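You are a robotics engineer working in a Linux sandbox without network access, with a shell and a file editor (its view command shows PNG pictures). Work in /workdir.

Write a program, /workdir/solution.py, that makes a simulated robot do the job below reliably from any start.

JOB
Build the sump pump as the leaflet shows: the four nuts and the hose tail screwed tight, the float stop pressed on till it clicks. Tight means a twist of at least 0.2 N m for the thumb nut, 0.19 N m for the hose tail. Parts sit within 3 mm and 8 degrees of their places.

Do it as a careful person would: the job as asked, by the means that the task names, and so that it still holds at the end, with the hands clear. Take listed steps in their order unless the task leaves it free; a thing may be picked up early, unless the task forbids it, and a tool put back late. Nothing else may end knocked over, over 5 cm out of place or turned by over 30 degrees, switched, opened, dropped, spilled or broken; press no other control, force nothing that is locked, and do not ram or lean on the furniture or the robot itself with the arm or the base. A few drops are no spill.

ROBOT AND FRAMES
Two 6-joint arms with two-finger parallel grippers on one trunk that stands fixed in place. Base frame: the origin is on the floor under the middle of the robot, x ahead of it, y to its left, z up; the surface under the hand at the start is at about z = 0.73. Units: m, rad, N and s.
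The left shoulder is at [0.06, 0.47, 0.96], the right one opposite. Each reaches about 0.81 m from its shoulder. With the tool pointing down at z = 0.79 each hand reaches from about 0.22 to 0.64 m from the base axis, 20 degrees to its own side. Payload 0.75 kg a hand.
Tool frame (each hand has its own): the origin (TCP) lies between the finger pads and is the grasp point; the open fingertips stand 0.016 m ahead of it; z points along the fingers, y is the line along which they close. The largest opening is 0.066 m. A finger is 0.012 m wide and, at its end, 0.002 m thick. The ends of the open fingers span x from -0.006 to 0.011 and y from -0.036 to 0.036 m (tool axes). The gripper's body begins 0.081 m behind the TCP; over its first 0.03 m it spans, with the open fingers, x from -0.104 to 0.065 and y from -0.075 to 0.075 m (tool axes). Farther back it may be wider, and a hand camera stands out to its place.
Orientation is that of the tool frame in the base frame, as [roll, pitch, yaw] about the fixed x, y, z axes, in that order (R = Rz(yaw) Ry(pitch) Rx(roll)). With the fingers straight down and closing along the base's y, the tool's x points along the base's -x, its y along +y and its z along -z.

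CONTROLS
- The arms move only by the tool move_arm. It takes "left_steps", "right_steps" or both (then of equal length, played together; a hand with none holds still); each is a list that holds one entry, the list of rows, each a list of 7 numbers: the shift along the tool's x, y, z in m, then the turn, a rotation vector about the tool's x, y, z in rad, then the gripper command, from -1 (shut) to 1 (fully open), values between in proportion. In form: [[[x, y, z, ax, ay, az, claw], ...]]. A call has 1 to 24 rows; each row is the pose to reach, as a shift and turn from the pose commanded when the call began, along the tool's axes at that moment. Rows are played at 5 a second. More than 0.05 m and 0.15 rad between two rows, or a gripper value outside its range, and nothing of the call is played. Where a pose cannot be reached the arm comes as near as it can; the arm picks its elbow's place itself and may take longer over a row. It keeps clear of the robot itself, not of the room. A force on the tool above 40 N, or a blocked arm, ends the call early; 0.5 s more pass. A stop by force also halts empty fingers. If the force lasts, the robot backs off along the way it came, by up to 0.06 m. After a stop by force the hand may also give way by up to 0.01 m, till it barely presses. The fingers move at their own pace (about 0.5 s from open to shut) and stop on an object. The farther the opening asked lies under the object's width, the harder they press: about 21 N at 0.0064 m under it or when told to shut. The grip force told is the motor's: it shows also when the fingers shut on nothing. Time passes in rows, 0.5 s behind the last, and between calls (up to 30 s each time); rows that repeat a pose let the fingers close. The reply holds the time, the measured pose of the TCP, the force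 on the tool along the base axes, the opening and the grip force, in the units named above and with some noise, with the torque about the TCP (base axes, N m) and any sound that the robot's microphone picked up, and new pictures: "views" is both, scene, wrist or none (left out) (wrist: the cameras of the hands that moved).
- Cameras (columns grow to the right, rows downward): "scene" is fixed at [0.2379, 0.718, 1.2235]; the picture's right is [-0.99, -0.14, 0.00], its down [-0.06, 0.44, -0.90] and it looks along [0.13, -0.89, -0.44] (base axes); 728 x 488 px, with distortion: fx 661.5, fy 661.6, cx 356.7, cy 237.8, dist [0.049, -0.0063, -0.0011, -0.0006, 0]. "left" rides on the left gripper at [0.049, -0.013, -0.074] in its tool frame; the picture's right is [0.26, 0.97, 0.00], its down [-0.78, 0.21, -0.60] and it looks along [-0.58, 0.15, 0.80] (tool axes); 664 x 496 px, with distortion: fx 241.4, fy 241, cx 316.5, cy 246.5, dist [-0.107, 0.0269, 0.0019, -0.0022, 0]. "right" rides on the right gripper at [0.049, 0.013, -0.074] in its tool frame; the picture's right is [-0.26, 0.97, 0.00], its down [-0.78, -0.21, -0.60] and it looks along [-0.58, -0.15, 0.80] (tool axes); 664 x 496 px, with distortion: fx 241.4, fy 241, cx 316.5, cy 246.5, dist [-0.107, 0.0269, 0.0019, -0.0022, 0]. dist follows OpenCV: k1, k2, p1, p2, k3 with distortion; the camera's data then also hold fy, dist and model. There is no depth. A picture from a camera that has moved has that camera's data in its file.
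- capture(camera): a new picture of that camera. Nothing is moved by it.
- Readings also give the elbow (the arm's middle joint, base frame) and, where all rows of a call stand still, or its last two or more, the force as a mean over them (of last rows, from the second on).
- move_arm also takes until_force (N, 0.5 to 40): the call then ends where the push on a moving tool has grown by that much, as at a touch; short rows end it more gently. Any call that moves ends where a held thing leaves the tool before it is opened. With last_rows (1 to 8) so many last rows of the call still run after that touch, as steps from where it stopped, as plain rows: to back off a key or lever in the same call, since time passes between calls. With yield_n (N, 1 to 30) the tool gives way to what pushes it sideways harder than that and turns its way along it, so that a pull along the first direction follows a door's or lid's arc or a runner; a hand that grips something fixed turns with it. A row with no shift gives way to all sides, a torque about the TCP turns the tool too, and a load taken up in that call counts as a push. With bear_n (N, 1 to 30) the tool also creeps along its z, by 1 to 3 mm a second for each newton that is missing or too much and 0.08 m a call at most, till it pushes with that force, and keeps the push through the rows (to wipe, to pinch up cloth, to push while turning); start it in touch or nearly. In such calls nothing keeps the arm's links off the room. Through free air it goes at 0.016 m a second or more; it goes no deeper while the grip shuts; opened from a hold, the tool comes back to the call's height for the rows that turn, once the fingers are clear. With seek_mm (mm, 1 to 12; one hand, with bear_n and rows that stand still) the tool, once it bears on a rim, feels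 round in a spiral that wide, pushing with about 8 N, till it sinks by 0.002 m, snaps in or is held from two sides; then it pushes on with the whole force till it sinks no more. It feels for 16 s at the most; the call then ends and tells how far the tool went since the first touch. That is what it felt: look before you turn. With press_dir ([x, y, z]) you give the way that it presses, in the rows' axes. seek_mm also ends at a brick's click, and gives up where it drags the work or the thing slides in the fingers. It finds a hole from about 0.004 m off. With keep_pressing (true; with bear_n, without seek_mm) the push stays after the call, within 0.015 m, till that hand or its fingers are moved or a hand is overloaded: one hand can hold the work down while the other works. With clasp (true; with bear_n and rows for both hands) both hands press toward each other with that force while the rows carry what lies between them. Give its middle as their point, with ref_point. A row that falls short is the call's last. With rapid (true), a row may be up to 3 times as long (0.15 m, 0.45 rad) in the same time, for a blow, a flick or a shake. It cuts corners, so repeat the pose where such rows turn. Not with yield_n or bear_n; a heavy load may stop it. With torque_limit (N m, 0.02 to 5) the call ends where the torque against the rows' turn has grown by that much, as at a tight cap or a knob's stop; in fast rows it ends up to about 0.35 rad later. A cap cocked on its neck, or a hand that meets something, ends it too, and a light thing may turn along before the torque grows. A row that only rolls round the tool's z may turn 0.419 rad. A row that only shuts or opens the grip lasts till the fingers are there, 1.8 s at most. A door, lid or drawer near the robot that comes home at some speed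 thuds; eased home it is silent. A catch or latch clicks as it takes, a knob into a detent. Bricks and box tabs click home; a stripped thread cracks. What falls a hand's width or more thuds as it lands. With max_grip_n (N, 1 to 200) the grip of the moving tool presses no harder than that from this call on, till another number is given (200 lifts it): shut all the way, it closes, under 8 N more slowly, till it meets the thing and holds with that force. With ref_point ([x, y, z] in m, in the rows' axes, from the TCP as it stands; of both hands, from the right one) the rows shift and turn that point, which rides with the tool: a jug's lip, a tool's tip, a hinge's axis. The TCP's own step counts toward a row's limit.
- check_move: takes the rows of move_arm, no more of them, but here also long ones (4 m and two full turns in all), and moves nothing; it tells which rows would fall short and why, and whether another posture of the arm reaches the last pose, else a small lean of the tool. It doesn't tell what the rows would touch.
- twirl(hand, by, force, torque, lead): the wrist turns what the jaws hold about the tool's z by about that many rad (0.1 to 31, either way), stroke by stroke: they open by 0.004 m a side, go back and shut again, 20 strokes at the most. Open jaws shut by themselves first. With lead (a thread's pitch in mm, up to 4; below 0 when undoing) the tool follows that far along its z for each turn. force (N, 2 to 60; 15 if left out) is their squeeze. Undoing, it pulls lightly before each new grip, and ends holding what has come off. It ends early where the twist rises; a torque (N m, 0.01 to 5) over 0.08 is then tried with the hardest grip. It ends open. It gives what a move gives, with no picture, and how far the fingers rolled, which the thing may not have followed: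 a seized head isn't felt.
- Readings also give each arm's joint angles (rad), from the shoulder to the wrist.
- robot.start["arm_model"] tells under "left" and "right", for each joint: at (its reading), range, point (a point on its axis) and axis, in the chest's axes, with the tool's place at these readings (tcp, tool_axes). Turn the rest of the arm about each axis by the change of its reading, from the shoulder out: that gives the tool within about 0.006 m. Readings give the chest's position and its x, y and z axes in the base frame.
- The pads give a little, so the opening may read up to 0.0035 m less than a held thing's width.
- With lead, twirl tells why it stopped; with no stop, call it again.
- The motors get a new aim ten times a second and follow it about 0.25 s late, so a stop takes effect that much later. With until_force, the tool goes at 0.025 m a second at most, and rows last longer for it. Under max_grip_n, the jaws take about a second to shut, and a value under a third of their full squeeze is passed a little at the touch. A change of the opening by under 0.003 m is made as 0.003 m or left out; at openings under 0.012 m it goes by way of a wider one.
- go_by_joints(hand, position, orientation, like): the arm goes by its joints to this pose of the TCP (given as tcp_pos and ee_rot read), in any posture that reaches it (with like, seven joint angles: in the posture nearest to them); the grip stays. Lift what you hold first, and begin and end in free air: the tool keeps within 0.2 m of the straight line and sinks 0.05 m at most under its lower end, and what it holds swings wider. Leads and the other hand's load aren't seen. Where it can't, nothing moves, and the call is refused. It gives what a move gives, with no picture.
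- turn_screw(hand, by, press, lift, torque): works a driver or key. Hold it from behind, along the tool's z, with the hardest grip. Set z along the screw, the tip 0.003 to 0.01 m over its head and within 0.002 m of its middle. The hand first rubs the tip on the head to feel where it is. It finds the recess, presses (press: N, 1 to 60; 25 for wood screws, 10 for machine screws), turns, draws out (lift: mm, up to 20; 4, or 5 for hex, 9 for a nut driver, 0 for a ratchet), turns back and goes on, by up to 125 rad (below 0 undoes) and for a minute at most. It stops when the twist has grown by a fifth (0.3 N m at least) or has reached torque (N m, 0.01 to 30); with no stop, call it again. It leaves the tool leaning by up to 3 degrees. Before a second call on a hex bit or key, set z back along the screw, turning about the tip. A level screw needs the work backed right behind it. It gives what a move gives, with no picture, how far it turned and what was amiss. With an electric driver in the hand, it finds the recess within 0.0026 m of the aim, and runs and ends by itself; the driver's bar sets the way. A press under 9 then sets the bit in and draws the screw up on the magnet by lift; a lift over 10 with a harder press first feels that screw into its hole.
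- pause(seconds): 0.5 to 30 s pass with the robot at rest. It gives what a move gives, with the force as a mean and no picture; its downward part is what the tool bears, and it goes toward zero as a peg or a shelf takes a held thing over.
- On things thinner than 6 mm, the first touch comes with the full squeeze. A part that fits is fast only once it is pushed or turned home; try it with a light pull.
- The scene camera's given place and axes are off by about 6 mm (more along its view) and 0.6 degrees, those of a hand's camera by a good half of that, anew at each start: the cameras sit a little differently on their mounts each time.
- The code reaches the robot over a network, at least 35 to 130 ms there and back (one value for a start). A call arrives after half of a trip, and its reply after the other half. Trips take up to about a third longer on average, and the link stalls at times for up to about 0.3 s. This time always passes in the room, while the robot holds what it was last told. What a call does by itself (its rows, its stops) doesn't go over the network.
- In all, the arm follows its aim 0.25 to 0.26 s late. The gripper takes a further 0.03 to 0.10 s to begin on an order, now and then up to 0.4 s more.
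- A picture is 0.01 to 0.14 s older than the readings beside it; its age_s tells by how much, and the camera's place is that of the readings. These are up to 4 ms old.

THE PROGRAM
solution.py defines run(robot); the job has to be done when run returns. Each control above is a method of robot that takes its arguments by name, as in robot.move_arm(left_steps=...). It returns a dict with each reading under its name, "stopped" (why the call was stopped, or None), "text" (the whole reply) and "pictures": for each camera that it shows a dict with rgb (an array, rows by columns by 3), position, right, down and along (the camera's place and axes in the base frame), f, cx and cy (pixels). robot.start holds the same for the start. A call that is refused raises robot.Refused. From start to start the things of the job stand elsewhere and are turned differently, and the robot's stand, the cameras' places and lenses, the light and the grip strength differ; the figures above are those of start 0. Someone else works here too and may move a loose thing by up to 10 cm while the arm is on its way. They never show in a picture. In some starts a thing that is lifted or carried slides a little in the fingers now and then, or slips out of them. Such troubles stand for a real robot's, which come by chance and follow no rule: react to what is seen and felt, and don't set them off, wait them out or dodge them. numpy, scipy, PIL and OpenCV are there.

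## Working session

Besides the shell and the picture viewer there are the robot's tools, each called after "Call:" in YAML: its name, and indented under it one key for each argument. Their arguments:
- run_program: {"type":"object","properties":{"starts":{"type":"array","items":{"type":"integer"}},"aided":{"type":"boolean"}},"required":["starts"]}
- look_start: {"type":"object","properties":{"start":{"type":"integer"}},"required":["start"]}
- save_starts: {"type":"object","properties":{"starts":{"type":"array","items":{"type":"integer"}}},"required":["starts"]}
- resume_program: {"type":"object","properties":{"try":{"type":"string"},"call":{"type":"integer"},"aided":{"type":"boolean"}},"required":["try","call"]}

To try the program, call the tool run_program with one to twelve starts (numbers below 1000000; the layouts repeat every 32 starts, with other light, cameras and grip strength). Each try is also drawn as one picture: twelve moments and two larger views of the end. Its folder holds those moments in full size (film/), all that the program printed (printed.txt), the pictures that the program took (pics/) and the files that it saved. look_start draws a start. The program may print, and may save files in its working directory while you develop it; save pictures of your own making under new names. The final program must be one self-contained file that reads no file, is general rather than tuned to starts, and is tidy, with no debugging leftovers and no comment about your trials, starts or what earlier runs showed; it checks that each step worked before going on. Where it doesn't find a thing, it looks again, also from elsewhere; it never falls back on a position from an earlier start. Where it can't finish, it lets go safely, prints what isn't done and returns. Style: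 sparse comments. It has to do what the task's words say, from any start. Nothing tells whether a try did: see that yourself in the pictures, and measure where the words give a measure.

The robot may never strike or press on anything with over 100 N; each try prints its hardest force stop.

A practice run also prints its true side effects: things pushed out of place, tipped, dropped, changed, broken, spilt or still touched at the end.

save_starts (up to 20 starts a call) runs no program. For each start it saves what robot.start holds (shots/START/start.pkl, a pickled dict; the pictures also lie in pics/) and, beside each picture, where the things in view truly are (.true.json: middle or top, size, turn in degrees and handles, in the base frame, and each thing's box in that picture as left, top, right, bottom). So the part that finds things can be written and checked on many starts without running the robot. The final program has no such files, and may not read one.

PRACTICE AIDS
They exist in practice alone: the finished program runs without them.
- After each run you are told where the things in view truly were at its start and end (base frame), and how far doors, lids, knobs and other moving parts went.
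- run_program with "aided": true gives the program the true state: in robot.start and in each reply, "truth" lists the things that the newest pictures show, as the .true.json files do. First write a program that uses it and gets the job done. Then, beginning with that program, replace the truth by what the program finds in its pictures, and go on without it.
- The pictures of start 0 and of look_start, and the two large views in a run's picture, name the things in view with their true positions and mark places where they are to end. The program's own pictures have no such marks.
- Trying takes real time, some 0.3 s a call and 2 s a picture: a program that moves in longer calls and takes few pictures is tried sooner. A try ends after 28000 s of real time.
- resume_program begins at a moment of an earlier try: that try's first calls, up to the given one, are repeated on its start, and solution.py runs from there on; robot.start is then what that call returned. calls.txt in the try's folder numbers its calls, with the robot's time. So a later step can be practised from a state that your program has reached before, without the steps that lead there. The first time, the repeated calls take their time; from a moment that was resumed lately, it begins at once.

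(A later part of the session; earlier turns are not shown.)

Call:
run_program:
  starts: [129,130,140,142,177,151,152,155,159,132,133,143]
  aided: true

```text
start 129: the program ran to its end; ended at 1884 s after 1119 calls; force stops 0; side effects: none; picture: runs/046_start129/film.png
truly, at the start (base frame, m): pump foot middle [0.402, -0.032, 0.794], turned -90.0 degrees; inlet screen middle [0.524, 0.08, 0.75], turned 148.0 degrees; ceramic shaft middle [0.547, 0.022, 0.779], turned -90.0 degrees; thrust bush middle [0.299, 0.166, 0.746], turned -25.0 degrees; pump casing middle [0.517, 0.257, 0.764], turned 73.0 degrees; impeller middle [0.519, -0.099, 0.764], turned 45.0 degrees; casing seal middle [0.541, -0.188, 0.754], turned -90.0 degrees; pump motor middle [0.512, -0.354, 0.781], turned -132.0 degrees; stud washer middle [0.403, 0.135, 0.751], turned -90.0 degrees; stud washer middle [0.403, 0.187, 0.751], turned -90.0 degrees; stud washer middle [0.348, 0.135, 0.751], turned -90.0 degrees; stud washer middle [0.348, 0.187, 0.751], turned -90.0 degrees; check valve middle [0.304, 0.1, 0.759], turned -1.0 degrees; switch float middle [0.331, -0.422, 0.76], turned -15.0 degrees; thumb nut middle [0.259, -0.141, 0.739], turned -144.0 degrees; thumb nut middle [0.26, -0.013, 0.743], turned 90.0 degrees
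truly, at the end (base frame, m): pump foot middle [0.403, -0.031, 0.794], turned -90.0 degrees; inlet screen middle [0.403, -0.036, 0.762], turned 148.0 degrees; pump casing middle [0.402, -0.061, 0.794], turned -90.0 degrees; pump motor middle [0.403, -0.036, 0.835], turned -90.0 degrees; stud washer middle [0.355, 0.011, 0.803], turned -105.0 degrees; stud washer middle [0.407, 0.193, 0.751], turned -44.0 degrees; stud washer middle [0.449, -0.083, 0.803], turned -48.0 degrees; stud washer middle [0.449, 0.011, 0.803], turned 30.0 degrees; check valve middle [0.304, 0.1, 0.759], turned -1.0 degrees; switch float middle [0.331, -0.422, 0.76], turned -15.0 degrees; thumb nut middle [0.259, -0.141, 0.739], turned -144.0 degrees; thumb nut middle [0.26, -0.013, 0.743], turned 90.0 degrees; thumb nut middle [0.285, -0.199, 0.749], turned 144.0 degrees; thumb nut middle [0.28, -0.344, 0.749], turned 180.0 degrees; hose tail middle [0.383, 0.295, 0.766], turned -32.0 degrees; float stop middle [0.332, -0.211, 0.75], turned -165.0 degrees
abort trouble1119

start 130: the program ran to its end; ended at 2131 s after 1377 calls; force stops 0; side effects: none; picture: runs/046_start130/film.png
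truly, at the start (base frame, m): pump foot middle [0.455, -0.077, 0.794], turned -90.0 degrees; inlet screen middle [0.316, 0.13, 0.748], turned -170.0 degrees; ceramic shaft middle [0.6, -0.021, 0.779], turned -90.0 degrees; thrust bush middle [0.558, -0.257, 0.746], turned -138.0 degrees; pump casing middle [0.56, 0.194, 0.764], turned -90.0 degrees; impeller middle [0.458, -0.317, 0.764], turned -38.0 degrees; casing seal middle [0.595, -0.231, 0.754], turned -90.0 degrees; pump motor middle [0.588, -0.447, 0.781], turned -12.0 degrees; stud washer middle [0.455, 0.09, 0.751], turned -90.0 degrees; stud washer middle [0.455, 0.142, 0.751], turned -90.0 degrees; stud washer middle [0.4, 0.09, 0.751], turned -90.0 degrees; stud washer middle [0.4, 0.142, 0.751], turned -90.0 degrees; check valve middle [0.678, 0.201, 0.737], turned -95.0 degrees; switch float middle [0.475, -0.451, 0.76], turned 76.0 degrees; thumb nut middle [0.589, -0.054, 0.749], turned 83.0 degrees; thumb nut middle [0.314, -0.056, 0.739], turned 118.0 degrees
truly, at the end (base frame, m): pump foot middle [0.422, -0.1, 0.794], turned -107.0 degrees; inlet screen middle [0.421, -0.105, 0.762], turned -68.0 degrees; pump casing middle [0.414, -0.129, 0.794], turned -107.0 degrees; pump motor middle [0.421, -0.104, 0.835], turned -107.0 degrees; stud washer middle [0.452, -0.163, 0.803], turned 19.0 degrees; switch float middle [0.449, -0.012, 0.78], turned 151.0 degrees; thumb nut middle [0.362, -0.136, 0.811], turned -61.0 degrees; thumb nut middle [0.479, -0.074, 0.811], turned 138.0 degrees; thumb nut middle [0.451, -0.163, 0.811], turned -46.0 degrees; thumb nut middle [0.389, -0.046, 0.811], turned -96.0 degrees; hose tail middle [0.395, -0.189, 0.828], turned 106.0 degrees; float stop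 middle [0.449, -0.011, 0.845], turned -109.0 degrees
The pump is built.

start 140: the program ran to its end; ended at 2082 s after 1190 calls; force stops 0; side effects: none; picture: runs/046_start140/film.png
truly, at the start (base frame, m): pump foot middle [0.494, 0.006, 0.794], turned -91.0 degrees; inlet screen middle [0.643, 0.127, 0.75], turned -91.0 degrees; ceramic shaft middle [0.641, 0.057, 0.779], turned -91.0 degrees; thrust bush middle [0.637, -0.267, 0.746], turned -176.0 degrees; pump casing middle [0.631, 0.326, 0.764], turned -151.0 degrees; impeller middle [0.629, -0.012, 0.764], turned -3.0 degrees; casing seal middle [0.63, -0.153, 0.754], turned -91.0 degrees; pump motor middle [0.538, -0.316, 0.781], turned 85.0 degrees; stud washer middle [0.499, 0.173, 0.751], turned -91.0 degrees; stud washer middle [0.5, 0.224, 0.751], turned -91.0 degrees; stud washer middle [0.444, 0.174, 0.751], turned -91.0 degrees; stud washer middle [0.445, 0.226, 0.751], turned -91.0 degrees; check valve middle [0.471, 0.377, 0.759], turned 91.0 degrees; switch float middle [0.362, -0.28, 0.76], turned 113.0 degrees; thumb nut middle [0.447, -0.217, 0.749], turned 139.0 degrees; thumb nut middle [0.538, -0.179, 0.749], turned -117.0 degrees
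truly, at the end (base frame, m): pump foot middle [0.471, -0.007, 0.794], turned -95.0 degrees; inlet screen middle [0.471, -0.013, 0.762], turned -126.0 degrees; pump casing middle [0.469, -0.038, 0.794], turned -95.0 degrees; pump motor middle [0.471, -0.012, 0.835], turned -95.0 degrees; stud washer middle [0.428, 0.038, 0.803], turned -127.0 degrees; stud washer middle [0.521, 0.031, 0.803], turned -83.0 degrees; stud washer middle [0.449, 0.232, 0.751], turned -31.0 degrees; check valve middle [0.471, 0.377, 0.759], turned 91.0 degrees; switch float middle [0.362, -0.28, 0.76], turned 113.0 degrees; thumb nut middle [0.446, -0.217, 0.749], turned 139.0 degrees; thumb nut middle [0.538, -0.179, 0.749], turned -117.0 degrees; thumb nut middle [0.372, -0.172, 0.749], turned 31.0 degrees; thumb nut middle [0.449, -0.146, 0.749], turned -83.0 degrees; hose tail middle [0.35, 0.166, 0.76], turned -112.0 degrees; float stop middle [0.675, -0.326, 0.75], turned 65.0 degrees
Stopped: the stud washer was not found.
Not done: stud washer, thumb nut, thumb nut, thumb nut, thumb nut, check valve, hose tail, switch float, float stop

start 142: the program ran to its end; ended at 2016 s after 1374 calls; force stops 0; side effects: none; picture: runs/046_start142/film.png
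truly, at the start (base frame, m): pump foot middle [0.481, -0.099, 0.794], turned -87.0 degrees; inlet screen middle [0.529, 0.101, 0.75], turned -173.0 degrees; ceramic shaft middle [0.622, -0.036, 0.779], turned -87.0 degrees; thrust bush middle [0.579, -0.086, 0.746], turned 113.0 degrees; pump casing middle [0.663, 0.212, 0.763], turned -87.0 degrees; impeller middle [0.488, -0.283, 0.764], turned -180.0 degrees; casing seal middle [0.629, -0.246, 0.754], turned -87.0 degrees; pump motor middle [0.644, -0.441, 0.781], turned 66.0 degrees; stud washer middle [0.472, 0.068, 0.751], turned -87.0 degrees; stud washer middle [0.469, 0.12, 0.751], turned -87.0 degrees; stud washer middle [0.417, 0.065, 0.751], turned -87.0 degrees; stud washer middle [0.414, 0.117, 0.751], turned -87.0 degrees; check valve middle [0.487, 0.246, 0.759], turned -69.0 degrees; switch float middle [0.468, -0.395, 0.76], turned 150.0 degrees; thumb nut middle [0.38, -0.09, 0.749], turned 92.0 degrees; thumb nut middle [0.353, -0.37, 0.743], turned 91.0 degrees
truly, at the end (base frame, m): pump foot middle [0.453, -0.131, 0.794], turned -92.0 degrees; inlet screen middle [0.454, -0.136, 0.762], turned 126.0 degrees; pump casing middle [0.452, -0.161, 0.794], turned -92.0 degrees; pump motor middle [0.453, -0.135, 0.835], turned -92.0 degrees; stud washer middle [0.407, -0.088, 0.803], turned -98.0 degrees; stud washer middle [0.501, -0.09, 0.803], turned 35.0 degrees; stud washer middle [0.404, -0.181, 0.803], turned -154.0 degrees; check valve middle [0.451, -0.224, 0.809], turned -130.0 degrees; switch float middle [0.456, -0.037, 0.78], turned 178.0 degrees; thumb nut middle [0.498, -0.184, 0.811], turned -39.0 degrees; thumb nut middle [0.404, -0.181, 0.811], turned -26.0 degrees; thumb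 nut middle [0.501, -0.09, 0.811], turned 76.0 degrees; thumb nut middle [0.407, -0.087, 0.811], turned -134.0 degrees; hose tail middle [0.45, -0.224, 0.828], turned 35.0 degrees; float stop middle [0.456, -0.038, 0.845], turned -174.0 degrees
The pump is built.

start 177: the program ran to its end; ended at 2181 s after 1163 calls; force stops 0; side effects: none; picture: runs/046_start177/film.png
truly, at the start (base frame, m): pump foot middle [0.412, -0.113, 0.794], turned 80.0 degrees; inlet screen middle [0.623, 0.015, 0.75], turned 105.0 degrees; ceramic shaft middle [0.648, -0.07, 0.779], turned -90.0 degrees; thrust bush middle [0.681, -0.1, 0.746], turned 148.0 degrees; pump casing middle [0.608, 0.145, 0.764], turned -90.0 degrees; impeller middle [0.643, -0.19, 0.764], turned -90.0 degrees; casing seal middle [0.643, -0.28, 0.754], turned -90.0 degrees; pump motor middle [0.662, -0.477, 0.781], turned 105.0 degrees; stud washer middle [0.503, 0.042, 0.751], turned -90.0 degrees; stud washer middle [0.503, 0.094, 0.751], turned -90.0 degrees; stud washer middle [0.448, 0.042, 0.751], turned -90.0 degrees; stud washer middle [0.448, 0.094, 0.751], turned -90.0 degrees; check valve middle [0.544, 0.258, 0.759], turned -63.0 degrees; switch float middle [0.377, -0.483, 0.76], turned -25.0 degrees; thumb nut middle [0.525, -0.401, 0.749], turned 112.0 degrees; thumb nut middle [0.466, -0.288, 0.749], turned 44.0 degrees
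truly, at the end (base frame, m): pump foot middle [0.412, -0.113, 0.794], turned 80.0 degrees; inlet screen middle [0.414, -0.108, 0.762], turned 95.0 degrees; pump casing middle [0.418, -0.084, 0.794], turned 80.0 degrees; pump motor middle [0.413, -0.108, 0.835], turned 79.0 degrees; stud washer middle [0.501, 0.047, 0.75], turned -132.0 degrees; stud washer middle [0.358, -0.145, 0.803], turned -162.0 degrees; stud washer middle [0.445, -0.163, 0.81], turned -25.0 degrees; stud washer middle [0.375, -0.053, 0.803], turned -8.0 degrees; check valve middle [0.544, 0.258, 0.759], turned -63.0 degrees; switch float middle [0.377, -0.483, 0.76], turned -25.0 degrees; thumb nut middle [0.525, -0.401, 0.749], turned 112.0 degrees; thumb nut middle [0.466, -0.288, 0.749], turned 44.0 degrees; thumb nut middle [0.557, -0.205, 0.749], turned -131.0 degrees; thumb nut middle [0.516, -0.52, 0.749], turned -94.0 degrees; hose tail middle [0.462, 0.159, 0.766], turned 64.0 degrees; float stop middle [0.361, -0.375, 0.738], turned 58.0 degrees
abort trouble1163

start 151: the program ran to its end; ended at 1441 s after 809 calls; force stops 0; side effects: none; picture: runs/046_start151/film.png
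truly, at the start (base frame, m): pump foot middle [0.46, -0.102, 0.794], turned 10.0 degrees; inlet screen middle [0.627, 0.102, 0.75], turned -17.0 degrees; ceramic shaft middle [0.648, 0.03, 0.779], turned -90.0 degrees; thrust bush middle [0.381, 0.105, 0.746], turned -31.0 degrees; pump casing middle [0.645, 0.303, 0.764], turned 129.0 degrees; impeller middle [0.659, -0.057, 0.764], turned 99.0 degrees; casing seal middle [0.643, -0.18, 0.754], turned -90.0 degrees; pump motor middle [0.63, -0.317, 0.781], turned 0.0 degrees; stud washer middle [0.503, 0.142, 0.751], turned -90.0 degrees; stud washer middle [0.503, 0.194, 0.751], turned -90.0 degrees; stud washer middle [0.448, 0.142, 0.751], turned -90.0 degrees; stud washer middle [0.448, 0.194, 0.751], turned -90.0 degrees; check valve middle [0.54, 0.132, 0.759], turned 47.0 degrees; switch float middle [0.355, -0.232, 0.753], turned -15.0 degrees; thumb nut middle [0.436, -0.444, 0.743], turned -178.0 degrees; thumb nut middle [0.418, -0.354, 0.749], turned -179.0 degrees
truly, at the end (base frame, m): pump foot middle [0.453, -0.141, 0.793], turned 10.0 degrees; inlet screen middle [0.458, -0.141, 0.761], turned 8.0 degrees; pump casing middle [0.483, -0.136, 0.793], turned 10.0 degrees; pump motor middle [0.458, -0.14, 0.834], turned 10.0 degrees; stud washer middle [0.497, -0.086, 0.803], turned 145.0 degrees; stud washer middle [0.503, 0.194, 0.751], turned -90.0 degrees; stud washer middle [0.404, -0.019, 0.751], turned 60.0 degrees; stud washer middle [0.448, 0.194, 0.751], turned -90.0 degrees; check valve middle [0.54, 0.132, 0.759], turned 47.0 degrees; switch float middle [0.429, 0.029, 0.76], turned -135.0 degrees; thumb nut middle [0.436, -0.444, 0.743], turned -178.0 degrees; thumb nut middle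 [0.418, -0.354, 0.749], turned -179.0 degrees; thumb nut middle [0.562, -0.224, 0.749], turned -21.0 degrees; thumb nut middle [0.464, -0.275, 0.749], turned 5.0 degrees; hose tail middle [0.382, 0.215, 0.766], turned 14.0 degrees; float stop middle [0.529, -0.391, 0.75], turned 153.0 degrees
Stopped: the stud washer is not where it was.
Not done: stud washer, stud washer, stud washer, thumb nut, thumb nut, thumb nut, thumb nut, check valve, hose tail, switch float, float stop

start 152: the program ran to its end; ended at 1655 s after 1036 calls; force stops 0; side effects: none; picture: runs/046_start152/film.png
truly, at the start (base frame, m): pump foot middle [0.491, 0.035, 0.794], turned -91.0 degrees; inlet screen middle [0.637, 0.159, 0.75], turned -91.0 degrees; ceramic shaft middle [0.637, 0.089, 0.779], turned -91.0 degrees; thrust bush middle [0.353, -0.166, 0.738], turned -91.0 degrees; pump casing middle [0.65, 0.376, 0.764], turned -61.0 degrees; impeller middle [0.631, -0.031, 0.764], turned -91.0 degrees; casing seal middle [0.63, -0.121, 0.754], turned -91.0 degrees; pump motor middle [0.657, -0.289, 0.781], turned 50.0 degrees; stud washer middle [0.493, 0.202, 0.751], turned -91.0 degrees; stud washer middle [0.493, 0.254, 0.751], turned -91.0 degrees; stud washer middle [0.438, 0.203, 0.751], turned -91.0 degrees; stud washer middle [0.438, 0.255, 0.751], turned -91.0 degrees; check valve middle [0.372, 0.244, 0.759], turned -53.0 degrees; switch float middle [0.49, -0.18, 0.76], turned -90.0 degrees; thumb nut middle [0.488, -0.241, 0.749], turned -158.0 degrees; thumb nut middle [0.378, -0.088, 0.749], turned 12.0 degrees
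truly, at the end (base frame, m): pump foot middle [0.472, 0.019, 0.794], turned -91.0 degrees; inlet screen middle [0.473, 0.013, 0.762], turned -120.0 degrees; pump casing middle [0.471, -0.011, 0.794], turned -91.0 degrees; pump motor middle [0.471, 0.014, 0.835], turned -91.0 degrees; stud washer middle [0.52, 0.059, 0.803], turned 30.0 degrees; stud washer middle [0.424, -0.033, 0.803], turned 77.0 degrees; stud washer middle [0.426, 0.061, 0.803], turned -121.0 degrees; check valve middle [0.372, 0.244, 0.759], turned -53.0 degrees; switch float middle [0.49, -0.18, 0.76], turned -90.0 degrees; thumb nut middle [0.518, -0.034, 0.811], turned 167.0 degrees; thumb nut middle [0.426, 0.061, 0.811], turned -18.0 degrees; thumb nut middle [0.498, -0.057, 0.761], turned -52.0 degrees; thumb nut middle [0.5, -0.128, 0.749], turned 64.0 degrees; hose tail middle [0.381, 0.372, 0.766], turned -4.0 degrees; float stop middle [0.384, 0.054, 0.75], turned -75.0 degrees
abort trouble1036

start 155: the program ran to its end; ended at 749 s after 403 calls; force stops 1, the hardest at 43 N; side effects: sp nut2 on the floor; picture: runs/046_start155/film.png
truly, at the start (base frame, m): pump foot middle [0.386, 0.036, 0.793], turned -175.0 degrees; inlet screen middle [0.597, 0.107, 0.75], turned -90.0 degrees; ceramic shaft middle [0.597, 0.037, 0.779], turned -90.0 degrees; thrust bush middle [0.507, -0.124, 0.746], turned -112.0 degrees; pump casing middle [0.496, 0.37, 0.764], turned -92.0 degrees; impeller middle [0.431, -0.087, 0.764], turned -180.0 degrees; casing seal middle [0.592, -0.173, 0.754], turned -90.0 degrees; pump motor middle [0.495, -0.432, 0.78], turned 41.0 degrees; stud washer middle [0.452, 0.149, 0.751], turned -90.0 degrees; stud washer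 middle [0.452, 0.201, 0.751], turned -90.0 degrees; stud washer middle [0.397, 0.149, 0.751], turned -90.0 degrees; stud washer middle [0.397, 0.201, 0.751], turned -90.0 degrees; check valve middle [0.349, 0.158, 0.759], turned 0.0 degrees; switch float middle [0.521, -0.177, 0.76], turned -21.0 degrees; thumb nut middle [0.652, -0.319, 0.739], turned -9.0 degrees; thumb nut middle [0.307, -0.204, 0.743], turned 94.0 degrees
truly, at the end (base frame, m): pump foot middle [0.316, 0.076, 0.793], turned -160.0 degrees; inlet screen middle [0.498, 0.167, 0.75], turned -80.0 degrees; ceramic shaft middle [0.38, -0.024, 0.779], turned -60.0 degrees; thrust bush middle [0.45, -0.077, 0.746], turned -102.0 degrees; pump casing middle [0.353, 0.408, 0.764], turned -82.0 degrees; impeller middle [0.369, -0.054, 0.764], turned -169.0 degrees; pump motor middle [0.494, -0.388, 0.779], turned 49.0 degrees; stud washer middle [0.378, 0.189, 0.751], turned 25.0 degrees; stud washer middle [0.338, 0.233, 0.751], turned -80.0 degrees; stud washer middle [0.294, 0.172, 0.751], turned -80.0 degrees; stud washer middle [0.285, 0.224, 0.751], turned -80.0 degrees; check valve middle [0.247, 0.173, 0.759], turned 10.0 degrees; switch float middle [0.473, -0.126, 0.76], turned -11.0 degrees; thumb nut middle [0.647, -0.319, 0.737], turned -15.0 degrees; thumb nut middle [0.176, -0.217, 0.007], turned 99.0 degrees; thumb nut middle [0.285, -0.36, 0.743], turned -75.0 degrees
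Stopped: the pump was not seen well.
Not done: ceramic shaft, inlet screen, thrust bush, pump casing, impeller, casing seal, pump motor, stud washer, stud washer, stud washer, stud washer, thumb nut, thumb nut, thumb nut, thumb nut, check valve, hose tail, switch float, float stop

start 159: the program ran to its end; ended at 1210 s after 771 calls; force stops 0; side effects: none; picture: runs/046_start159/film.png
truly, at the start (base frame, m): pump foot middle [0.493, -0.087, 0.794], turned -89.0 degrees; inlet screen middle [0.362, 0.017, 0.75], turned 108.0 degrees; ceramic shaft middle [0.637, -0.029, 0.779], turned -89.0 degrees; thrust bush middle [0.594, 0.135, 0.746], turned 73.0 degrees; pump casing middle [0.649, 0.261, 0.764], turned 110.0 degrees; impeller middle [0.442, -0.253, 0.764], turned -125.0 degrees; casing seal middle [0.636, -0.239, 0.754], turned -89.0 degrees; pump motor middle [0.603, -0.358, 0.781], turned -9.0 degrees; stud washer middle [0.49, 0.08, 0.751], turned -89.0 degrees; stud washer middle [0.489, 0.132, 0.751], turned -89.0 degrees; stud washer middle [0.435, 0.079, 0.751], turned -89.0 degrees; stud washer middle [0.434, 0.131, 0.751], turned -89.0 degrees; check valve middle [0.373, 0.251, 0.759], turned 114.0 degrees; switch float middle [0.376, -0.111, 0.76], turned -64.0 degrees; thumb nut middle [0.658, -0.122, 0.749], turned -155.0 degrees; thumb nut middle [0.596, -0.122, 0.749], turned 85.0 degrees
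truly, at the end (base frame, m): pump foot middle [0.462, -0.109, 0.794], turned -103.0 degrees; inlet screen middle [0.461, -0.113, 0.762], turned 83.0 degrees; pump casing middle [0.455, -0.139, 0.794], turned -103.0 degrees; pump motor middle [0.461, -0.113, 0.835], turned -103.0 degrees; stud washer middle [0.426, -0.057, 0.803], turned -88.0 degrees; stud washer middle [0.48, 0.091, 0.743], turned -144.0 degrees; stud washer middle [0.495, -0.17, 0.803], turned -21.0 degrees; stud washer middle [0.517, -0.079, 0.803], turned 174.0 degrees; check valve middle [0.373, 0.251, 0.759], turned 114.0 degrees; switch float middle [0.486, -0.329, 0.76], turned -79.0 degrees; thumb nut middle [0.658, -0.122, 0.749], turned -155.0 degrees; thumb nut middle [0.596, -0.122, 0.749], turned 85.0 degrees; thumb nut middle [0.367, -0.266, 0.749], turned -33.0 degrees; thumb nut middle [0.564, -0.465, 0.749], turned -36.0 degrees; hose tail middle [0.556, 0.08, 0.766], turned 158.0 degrees; float stop middle [0.475, -0.437, 0.75], turned -132.0 degrees
abort trouble771

start 132: the program ran to its end; ended at 2207 s after 1402 calls; force stops 0; side effects: none; picture: runs/046_start132/film.png
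truly, at the start (base frame, m): pump foot middle [0.453, 0.025, 0.794], turned -90.0 degrees; inlet screen middle [0.598, 0.15, 0.75], turned -90.0 degrees; ceramic shaft middle [0.598, 0.08, 0.779], turned -90.0 degrees; thrust bush middle [0.526, 0.171, 0.746], turned 131.0 degrees; pump casing middle [0.565, 0.292, 0.764], turned 108.0 degrees; impeller middle [0.324, 0.067, 0.764], turned 19.0 degrees; casing seal middle [0.593, -0.13, 0.754], turned -90.0 degrees; pump motor middle [0.573, -0.303, 0.781], turned 81.0 degrees; stud washer middle [0.453, 0.192, 0.751], turned -90.0 degrees; stud washer middle [0.453, 0.244, 0.751], turned -90.0 degrees; stud washer middle [0.398, 0.192, 0.751], turned -90.0 degrees; stud washer middle [0.398, 0.244, 0.751], turned -90.0 degrees; check valve middle [0.289, 0.154, 0.737], turned -78.0 degrees; switch float middle [0.284, -0.332, 0.751], turned 87.0 degrees; thumb nut middle [0.324, -0.062, 0.749], turned -24.0 degrees; thumb nut middle [0.507, -0.188, 0.749], turned -52.0 degrees
truly, at the end (base frame, m): pump foot middle [0.442, 0.021, 0.794], turned -86.0 degrees; inlet screen middle [0.443, 0.017, 0.762], turned -102.0 degrees; pump casing middle [0.444, -0.009, 0.794], turned -86.0 degrees; pump motor middle [0.443, 0.017, 0.835], turned -86.0 degrees; switch float middle [0.436, 0.114, 0.78], turned -130.0 degrees; thumb nut middle [0.393, 0.06, 0.811], turned -43.0 degrees; thumb nut middle [0.486, 0.066, 0.811], turned -96.0 degrees; thumb nut middle [0.399, -0.034, 0.811], turned -110.0 degrees; hose tail middle [0.448, -0.072, 0.828], turned -91.0 degrees; float stop middle [0.436, 0.114, 0.845], turned 148.0 degrees
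The pump is built.

start 133: the program ran to its end; ended at 1770 s after 1173 calls; force stops 0; side effects: none; picture: runs/046_start133/film.png
truly, at the start (base frame, m): pump foot middle [0.453, -0.175, 0.794], turned -90.0 degrees; inlet screen middle [0.329, -0.089, 0.75], turned 39.0 degrees; ceramic shaft middle [0.598, -0.12, 0.779], turned -90.0 degrees; thrust bush middle [0.601, -0.328, 0.746], turned 19.0 degrees; pump casing middle [0.558, 0.095, 0.764], turned -90.0 degrees; impeller middle [0.617, -0.18, 0.764], turned 38.0 degrees; casing seal middle [0.593, -0.33, 0.754], turned -90.0 degrees; pump motor middle [0.596, -0.506, 0.781], turned -93.0 degrees; stud washer middle [0.453, -0.008, 0.751], turned -90.0 degrees; stud washer middle [0.453, 0.044, 0.751], turned -90.0 degrees; stud washer middle [0.398, -0.008, 0.751], turned -90.0 degrees; stud washer middle [0.398, 0.044, 0.751], turned -90.0 degrees; check valve middle [0.401, 0.181, 0.759], turned -103.0 degrees; switch float middle [0.434, -0.615, 0.751], turned -2.0 degrees; thumb nut middle [0.551, -0.212, 0.749], turned -106.0 degrees; thumb nut middle [0.627, -0.266, 0.749], turned -88.0 degrees
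truly, at the end (base frame, m): pump foot middle [0.453, -0.176, 0.794], turned -90.0 degrees; inlet screen middle [0.454, -0.181, 0.762], turned 24.0 degrees; pump casing middle [0.454, -0.207, 0.794], turned -90.0 degrees; pump motor middle [0.453, -0.182, 0.835], turned -90.0 degrees; stud washer middle [0.407, -0.134, 0.803], turned -164.0 degrees; switch float middle [0.453, -0.084, 0.78], turned -49.0 degrees; thumb nut middle [0.5, -0.229, 0.811], turned 141.0 degrees; thumb nut middle [0.501, -0.135, 0.811], turned -130.0 degrees; thumb nut middle [0.407, -0.134, 0.811], turned -99.0 degrees; thumb nut middle [0.406, -0.228, 0.811], turned 56.0 degrees; hose tail middle [0.453, -0.27, 0.828], turned -129.0 degrees; float stop middle [0.454, -0.083, 0.845], turned -78.0 degrees; sump pump board middle [0.483, -0.18, 0.742], turned -90.0 degrees
The pump is built.

start 143: the program ran to its end; ended at 1150 s after 705 calls; force stops 0; side effects: none; picture: runs/046_start143/film.png
truly, at the start (base frame, m): pump foot middle [0.453, -0.075, 0.794], turned -90.0 degrees; inlet screen middle [0.597, 0.05, 0.75], turned -90.0 degrees; ceramic shaft middle [0.597, -0.02, 0.779], turned -90.0 degrees; thrust bush middle [0.623, 0.116, 0.746], turned -13.0 degrees; pump casing middle [0.485, 0.294, 0.764], turned 116.0 degrees; impeller middle [0.306, -0.3, 0.759], turned -155.0 degrees; casing seal middle [0.593, -0.23, 0.754], turned -90.0 degrees; pump motor middle [0.66, -0.386, 0.779], turned 76.0 degrees; stud washer middle [0.452, 0.092, 0.751], turned -90.0 degrees; stud washer middle [0.452, 0.144, 0.751], turned -90.0 degrees; stud washer middle [0.397, 0.091, 0.751], turned -90.0 degrees; stud washer middle [0.397, 0.143, 0.751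], turned -90.0 degrees; check valve middle [0.35, 0.139, 0.759], turned -180.0 degrees; switch float middle [0.348, -0.388, 0.76], turned 114.0 degrees; thumb nut middle [0.365, -0.451, 0.749], turned -6.0 degrees; thumb nut middle [0.329, -0.222, 0.749], turned -98.0 degrees
truly, at the end (base frame, m): pump foot middle [0.426, -0.104, 0.794], turned -89.0 degrees; inlet screen middle [0.426, -0.109, 0.762], turned -120.0 degrees; pump casing middle [0.427, -0.134, 0.794], turned -89.0 degrees; pump motor middle [0.427, -0.109, 0.835], turned -89.0 degrees; stud washer middle [0.47, 0.081, 0.743], turned -149.0 degrees; stud washer middle [0.438, 0.16, 0.743], turned -99.0 degrees; stud washer middle [0.474, -0.156, 0.803], turned -139.0 degrees; stud washer middle [0.378, -0.063, 0.803], turned -96.0 degrees; check valve middle [0.35, 0.139, 0.759], turned -180.0 degrees; switch float middle [0.348, -0.388, 0.76], turned 114.0 degrees; thumb nut middle [0.365, -0.451, 0.749], turned -6.0 degrees; thumb nut middle [0.329, -0.222, 0.749], turned -98.0 degrees; thumb nut middle [0.513, -0.271, 0.749], turned -131.0 degrees; thumb nut middle [0.309, -0.118, 0.743], turned -81.0 degrees; hose tail middle [0.341, 0.083, 0.766], turned -81.0 degrees; float stop middle [0.444, -0.313, 0.75], turned -115.0 degrees
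abort trouble705
```

```bash
cd /workdir; ls runs | tail -30; cat dev/lg.py; wc -l src/*
```

```text
044_start117
044_start118
044_start121
044_start122
044_start96
044_start99
045_start100
045_start101
045_start108
045_start111
045_start119
045_start120
045_start123
045_start124
045_start127
045_start145
045_start97
045_start98
046_start129
046_start130
046_start132
046_start133
046_start140
046_start142
046_start143
046_start151
046_start152
046_start155
046_start159
046_start177
import sys,re,glob
run=glob.glob(f'/workdir/runs/{sys.argv[1]}')[0]; a,b=int(sys.argv[2]),int(sys.argv[3]); pat=sys.argv[4] if len(sys.argv)>4 else ''
for l in open(run+'/log.txt'):
    m=re.match(r'\[(\d+)\]\s+(.*)',l)
    if m and a<=int(m[1])<=b and 'checkpoint trouble' not in l and re.search(pat,m[2]):
        t=re.sub(r'\b(pump|thrust|ceramic|inlet|stud|thumb|check|hose|switch|the|casing(?= seal)) ','',m[2]); t=re.sub(r'(?<![\d.])0\.(\d)',r'.\1',t).replace('-0.,','0,').replace('-0.]','0]').replace('0.,','0,').replace(', ',',').replace('| err','e')
        t=re.sub(r' yaw \S+','',t) if 'foot' in t else t
        print(m[1],t[:170])
   102 src/a_geom.py
   191 src/b_shape.py
   194 src/c_vision.py
    49 src/d_kin.py
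   299 src/e_hand.py
   139 src/f_parts.py
   271 src/g_find.py
    77 src/h_foot.py
   252 src/i_bench.py
   296 src/j_handling.py
   409 src/k_fitting.py
  2279 total
```

```bash
cd /workdir; export OMP_NUM_THREADS=1 OPENBLAS_NUM_THREADS=1; python3 dev/sum.py 046 | cut -c1-220 | head -150
```

```text
046_start129 last 09washer@551 t766 real1219 cpu94 | 03casing@247:T217(the pump casing has to be aimed anew) 08washer@431:w 09washer@551:T444(the fingers missed the stud washer) | T559(the stud washer is not where it was
046_start130 last 18stop@1376 t2126 real3261 cpu126 | 01screen@164:w,w,w,w 07washer@450:T386(the fingers missed the stud washer),w,w,T432(the stud washer does not go in) 08washer@506:w,w,w,T485(the stud washer does not g
046_start132 last 18stop@1400 t2200 real3363 cpu165 | 02bush@189:w,w 07washer@466:R,!393,T393(the right arm: stopped in row 4 (right hand): the held thing l),!412,T412(the right arm: stopped in row 4 (right hand): the he
046_start133 last 18stop@1172 t1765 real3044 cpu124 | 02bush@216:T141(something is in the way of the fingers at the thrust bush),R 04impeller@304:w 10washer@493:w 11nut@608:5/42/0.8 12nut@721:5/41/0.7 13nut@837:5/40/0.5 
046_start140 last 09washer@621 t908 real1476 cpu104 | near@99:R 00shaft@137:w 03casing@283:R 07washer@482:R,w,w 09washer@621:T523(the fingers missed the stud washer),w | T627(the stud washer is not where it was),T704(the
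046_start142 last 18stop@1373 t2010 real3208 cpu134 | near@100:R 09washer@493:!484,T484(the left arm: stopped in row 23 (left hand): the held thing le) 10washer@595:!504,T504(the right arm: stopped in row 4 (right hand):
046_start143 last 08washer@627 t1009 real1566 cpu89 | 01screen@151:w,w 02bush@223:T156(the thrust bush is not where it was),chk,w 03casing@292:R,T259(the pump casing has to be aimed anew),w 04impeller@396:!309,T309(the r
046_start151 last 07washer@444 t669 real1076 cpu60 | near@102:R 03casing@284:R | T459(the stud washer is not seen in the fingers),R,T545(something is in the way of the fingers at the stud washer),T618(the stud washer is 
046_start152 last 12nut@908 t1383 real2373 cpu120 | 00shaft@110:w 06motor@392:R 07washer@460:R,w,w 08washer@487:w 10washer@571:T528(the fingers missed the stud washer) 11nut@779:0/1/-3.5,chk,chk,T635(the thumb nut fell o
046_start155 last near@54 t104 real236 cpu36 |  | !64,T64(the left arm: stopped in row 12 (left hand): the arm was block),h65(thud),T145(the ceramic shaft is not seen in the fingers),R,!147,T147(the left arm: stopped in 
046_start159 last 09washer@594 t842 real1348 cpu76 | near@121:R,R 02bush@263:R 03casing@334:R,T302(the pump casing has to be aimed anew) 07washer@503:w,T480(the stud washer is not seen in the fingers),R,T483(the stud was
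046_start177 last 09washer@536 t828 real1296 cpu77 | 01screen@158:NOPLAN,R 03casing@290:T204(the pump casing is not where it was),R 06motor@415:w 07washer@447:w 08washer@481:w 09washer@536:T496(the fingers missed the stu
```

```bash
cd /workdir; python3 dev/lg.py 046_start129 395 470 | head -70; echo ------; python3 dev/lg.py 046_start151 420 480 | head -70
```

```text
395 see washer .67 51 col .93 [.1,0,.1] [.1,-.6,0.] e -10.9,-.3,.6 tilt 1.2/2
395 left -5.57 [.4,.3,4.8] [-.1,-.8,-.1]
399 see foot .68 578 col .52 [.3,.2,-.2] [0,-.1,0] e -11.3,-.6,1.2 tilt .5/0
399 see washer .70 46 col .97 [-.8,.2,.8] [-.2,-1.5,0] e -10.6,-1.7,1.5 tilt 1.8/0
399 CHECK washer True [-.8,.2,.8] [-.2,-1.5,0]
399 checkpoint 07washer call 399 t 526.10 real 863 cpu 57
399 PLAN washer .6 direct take left .0 at [394.8,131.3,750.7] grasp 5 lean 5 w 18 put left .5 at [345.,10.5,808.8] grasp 5 lean 5 w 18
402 see washer .72 37 col .96 [-2.8,-.4,3.] [.1,-.3,0.] e -10.4,-2.0,3.6 tilt .3/0
405 see washer .70 50 col .89 [-.5,.1,-.2] [0,-.2,0.] e -10.7,-1.5,3.4 tilt .5/0
408 at [-.2,-.3,.2]
409 grip 16.90 17.80 21.20
411 see washer .56 51 col .77 [.9,-.4,-.2] [-.1,0,0.] e -10.4,-2.0,1.6 tilt .4/4
411 see washer .53 35 col .76 [2.2,0,-1.7] [-2.5,2.8,.6] e -9.2,-2.7,.2 tilt 3.5/4
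411 PLAN washer .5 direct take - put left .5 at [345.,10.5,808.8] grasp 5 lean 5 w 17
413 see washer .60 53 col .96 [.4,.1,-.1] [-.7,.3,0.] e -10.7,-.8,1.9 tilt 1.2/4
413 see foot .62 471 col .87 [1.1,.7,.5] [-.3,-.1,-.1] e -10.7,-1.5,.5 tilt .3/0
416 see washer .56 51 col .96 [.2,.2,-.1] [-.9,1.1,0.] e -11.2,-1.5,1.6 tilt 1.9/4
416 see foot .62 456 col .87 [0,-.1,.1] [.1,0,0] e -10.8,-1.5,.6 tilt .2/0
419 start [-.4,0,15.9] [.1,0,-.1]
420 lower 12.92 [2.2,-1.,15.7] [-1.7,1.0,-.4]
421 lower 9.92 [2.8,-.6,14.3] [.1,-1.2,4.8]
422 wiggle 1.40 [-1.2,-.4,12.6] [.1,-.2,-.7]
423 lower 9.65 [-1.1,-.6,7.4] [-.1,1.2,1.1]
424 lower 6.65 [-.9,-.6,4.] [.4,.7,1.5]
425 lower 4.70 [-.1,-.3,4.] [1.9,-3.0,-1.4]
426 lower 4.00 [-.1,-.4,4.] [1.5,-3.0,-.1]
427 see washer .59 50 col .93 [-.1,-.2,-.2] [-.5,-.6,0] e -11.1,-1.3,1.5 tilt .8/3
427 left -6.64 [-.2,-.5,3.8] [-.5,-.3,0.]
431 see foot .59 579 col .85 [.2,0,-.1] [-.1,-.1,-.1] e -10.8,-1.6,.5 tilt .3/0
431 see washer .73 47 col .98 [-.7,-.7,1.7] [.9,-1.5,0.] e -11.5,-1.0,2.4 tilt 1.6/0
431 CHECK washer True [-.7,-.7,1.7] [.9,-1.5,0.]
431 checkpoint 08washer call 431 t 570.70 real 938 cpu 61
431 PLAN washer .9 direct take left .0 at [395.,183.2,750.9] grasp 12 lean 12 w 18 put left .1 at [439.5,9.1,807.2] grasp 12 lean 12 w 18
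433 see washer .75 38 col .98 [-2.,0,.8] [.1,-.3,0] e -9.5,-2.4,1.7 tilt .3/0
436 see washer .67 49 col .91 [-.4,.2,.3] [.1,-.6,0] e -9.6,-2.0,2.1 tilt .9/0
439 at [0,-.5,-.4]
440 grip 2.20 17.80 21.30
444 TROUBLE fingers missed washer
452 review valve .72 .72
452 review washer .73 .99
452 review washer None None
456 inspect washer .37
462 inspect washer .38
------
420 grip 16.30 17.80 31.10
422 see washer .68 51 col .83 [.5,0,.3] [-2.,0,0.] e -3.2,.9,1.2 tilt 2.3/4
422 PLAN washer .6 direct take - put left .6 at [493.7,-84.7,806.1] grasp 36 lean 36 w 16
425 see washer .68 51 col .94 [.1,0,-.2] [-.8,-1.3,0] e -3.0,-1.3,.4 tilt .9/1
425 see foot .55 577 col .68 [-.9,-2.7,-.8] [-.4,-.9,-.1] e -3.0,-1.4,.1 tilt 1.0/1
428 see washer .70 50 col .85 [.1,0,-.1] [-.6,-.4,0.] e -2.6,-2.0,.6 tilt .9/1
428 see foot .54 546 col .68 [.1,0,.1] [-.1,-.1,0.] e -3.0,-1.4,.2 tilt 1.0/1
433 start [0,1.3,18.6] [.3,.1,0.]
434 lower 15.63 [0,.7,16.9] [.3,-.5,1.1]
435 lower 12.63 [.6,.8,14.4] [.0,.0,.2]
436 lower 9.63 [-.1,.6,11.9] [-.2,.5,.7]
437 lower 6.63 [-.2,.6,7.3] [-1.2,1.8,-.1]
438 lower 4.70 [.1,-.2,5.3] [-1.3,1.9,.7]
439 lower 4.00 [.4,.3,5.3] [-1.0,.6,.5]
440 see washer .71 44 col .82 [.1,0,0] [-.2,.2,0.] e -2.4,-1.5,-.0 tilt 1.1/2
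440 left -5.08 [.5,.3,5.3] [.1,0,-.1]
444 see foot .53 556 col .66 [-1.4,.1,-.4] [0,.1,-.2] e -4.3,-1.5,-.3 tilt 1.0/1
444 see washer .66 44 col .98 [-1.2,.7,1.2] [0,-2.2,0.] e -4.9,-.0,.3 tilt 2.9/1
444 CHECK washer True [-1.2,.7,1.2] [0,-2.2,0.]
444 checkpoint 07washer call 444 t 668.60 real 1076 cpu 60
444 PLAN washer 2.8 direct take right .3 at [445.6,141.6,750.7] grasp 48 lean 48 w 18 put right .8 at [414.9,-195.7,805.5] grasp 48 lean 48 w 18
449 see washer .81 48 col .79 [1.2,1.3,2.1] [.2,-.2,0] e -2.5,1.3,2.8 tilt .2/0
452 see washer .79 48 col .79 [0,-.2,.1] [.1,0,0.] e -2.4,1.2,2.8 tilt .3/0
456 at [-1.3,-.4,-.2]
457 grip 16.60 17.80 31.40
459 see washer .10 49 col .00 [.4,1.,-.2] [0,.4,.1] e -5.2,-.8,-1.7 tilt .7/90
459 see washer .00 0 col .00 [0,0,0.] [0,0,0.] e -4.7,-1.8,-1.5 tilt .4/90
459 TROUBLE washer is not seen in fingers
460 PLAN washer 17.2 relay take - put right .0 at [394.1,-29.,757.6] grasp 90 lean 0 w 2
463 lower 26.99 [-2.4,-27.3,.4] [-1.7,-1.9,.5]
464 lower 22.99 [.6,-21.3,-.2] [-.6,.5,.0]
465 lower 18.99 [-.5,-18.1,-.3] [-1.2,-1.9,.3]
466 lower 14.99 [-.7,-15.3,-.2] [-.5,1.1,.9]
467 lower 10.99 [.3,-10.7,-.3] [.5,.5,.7]
468 lower 6.99 [.2,-6.,-.3] [.8,-.6,.8]
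469 lower 2.99 [1.4,-2.,-.3] [-1.3,-1.0,.3]
470 lower -1.01 [1.,1.5,-.2] [.2,-.3,1.1]
471 lower -5.01 [.8,5.1,-.5] [-.6,-1.4,3.2]
472 lower -9.01 [.6,5.2,-.4] [-1.8,-2.6,6.7]
473 lower -13.01 [-1.7,5.2,-.2] [-4.9,-4.1,11.9]
478 see washer .32 20 col .06 [-2.1,-.6,-2.6] [-.2,.4,0.] e -10.3,-7.4,7.1 tilt 90.2/90
```

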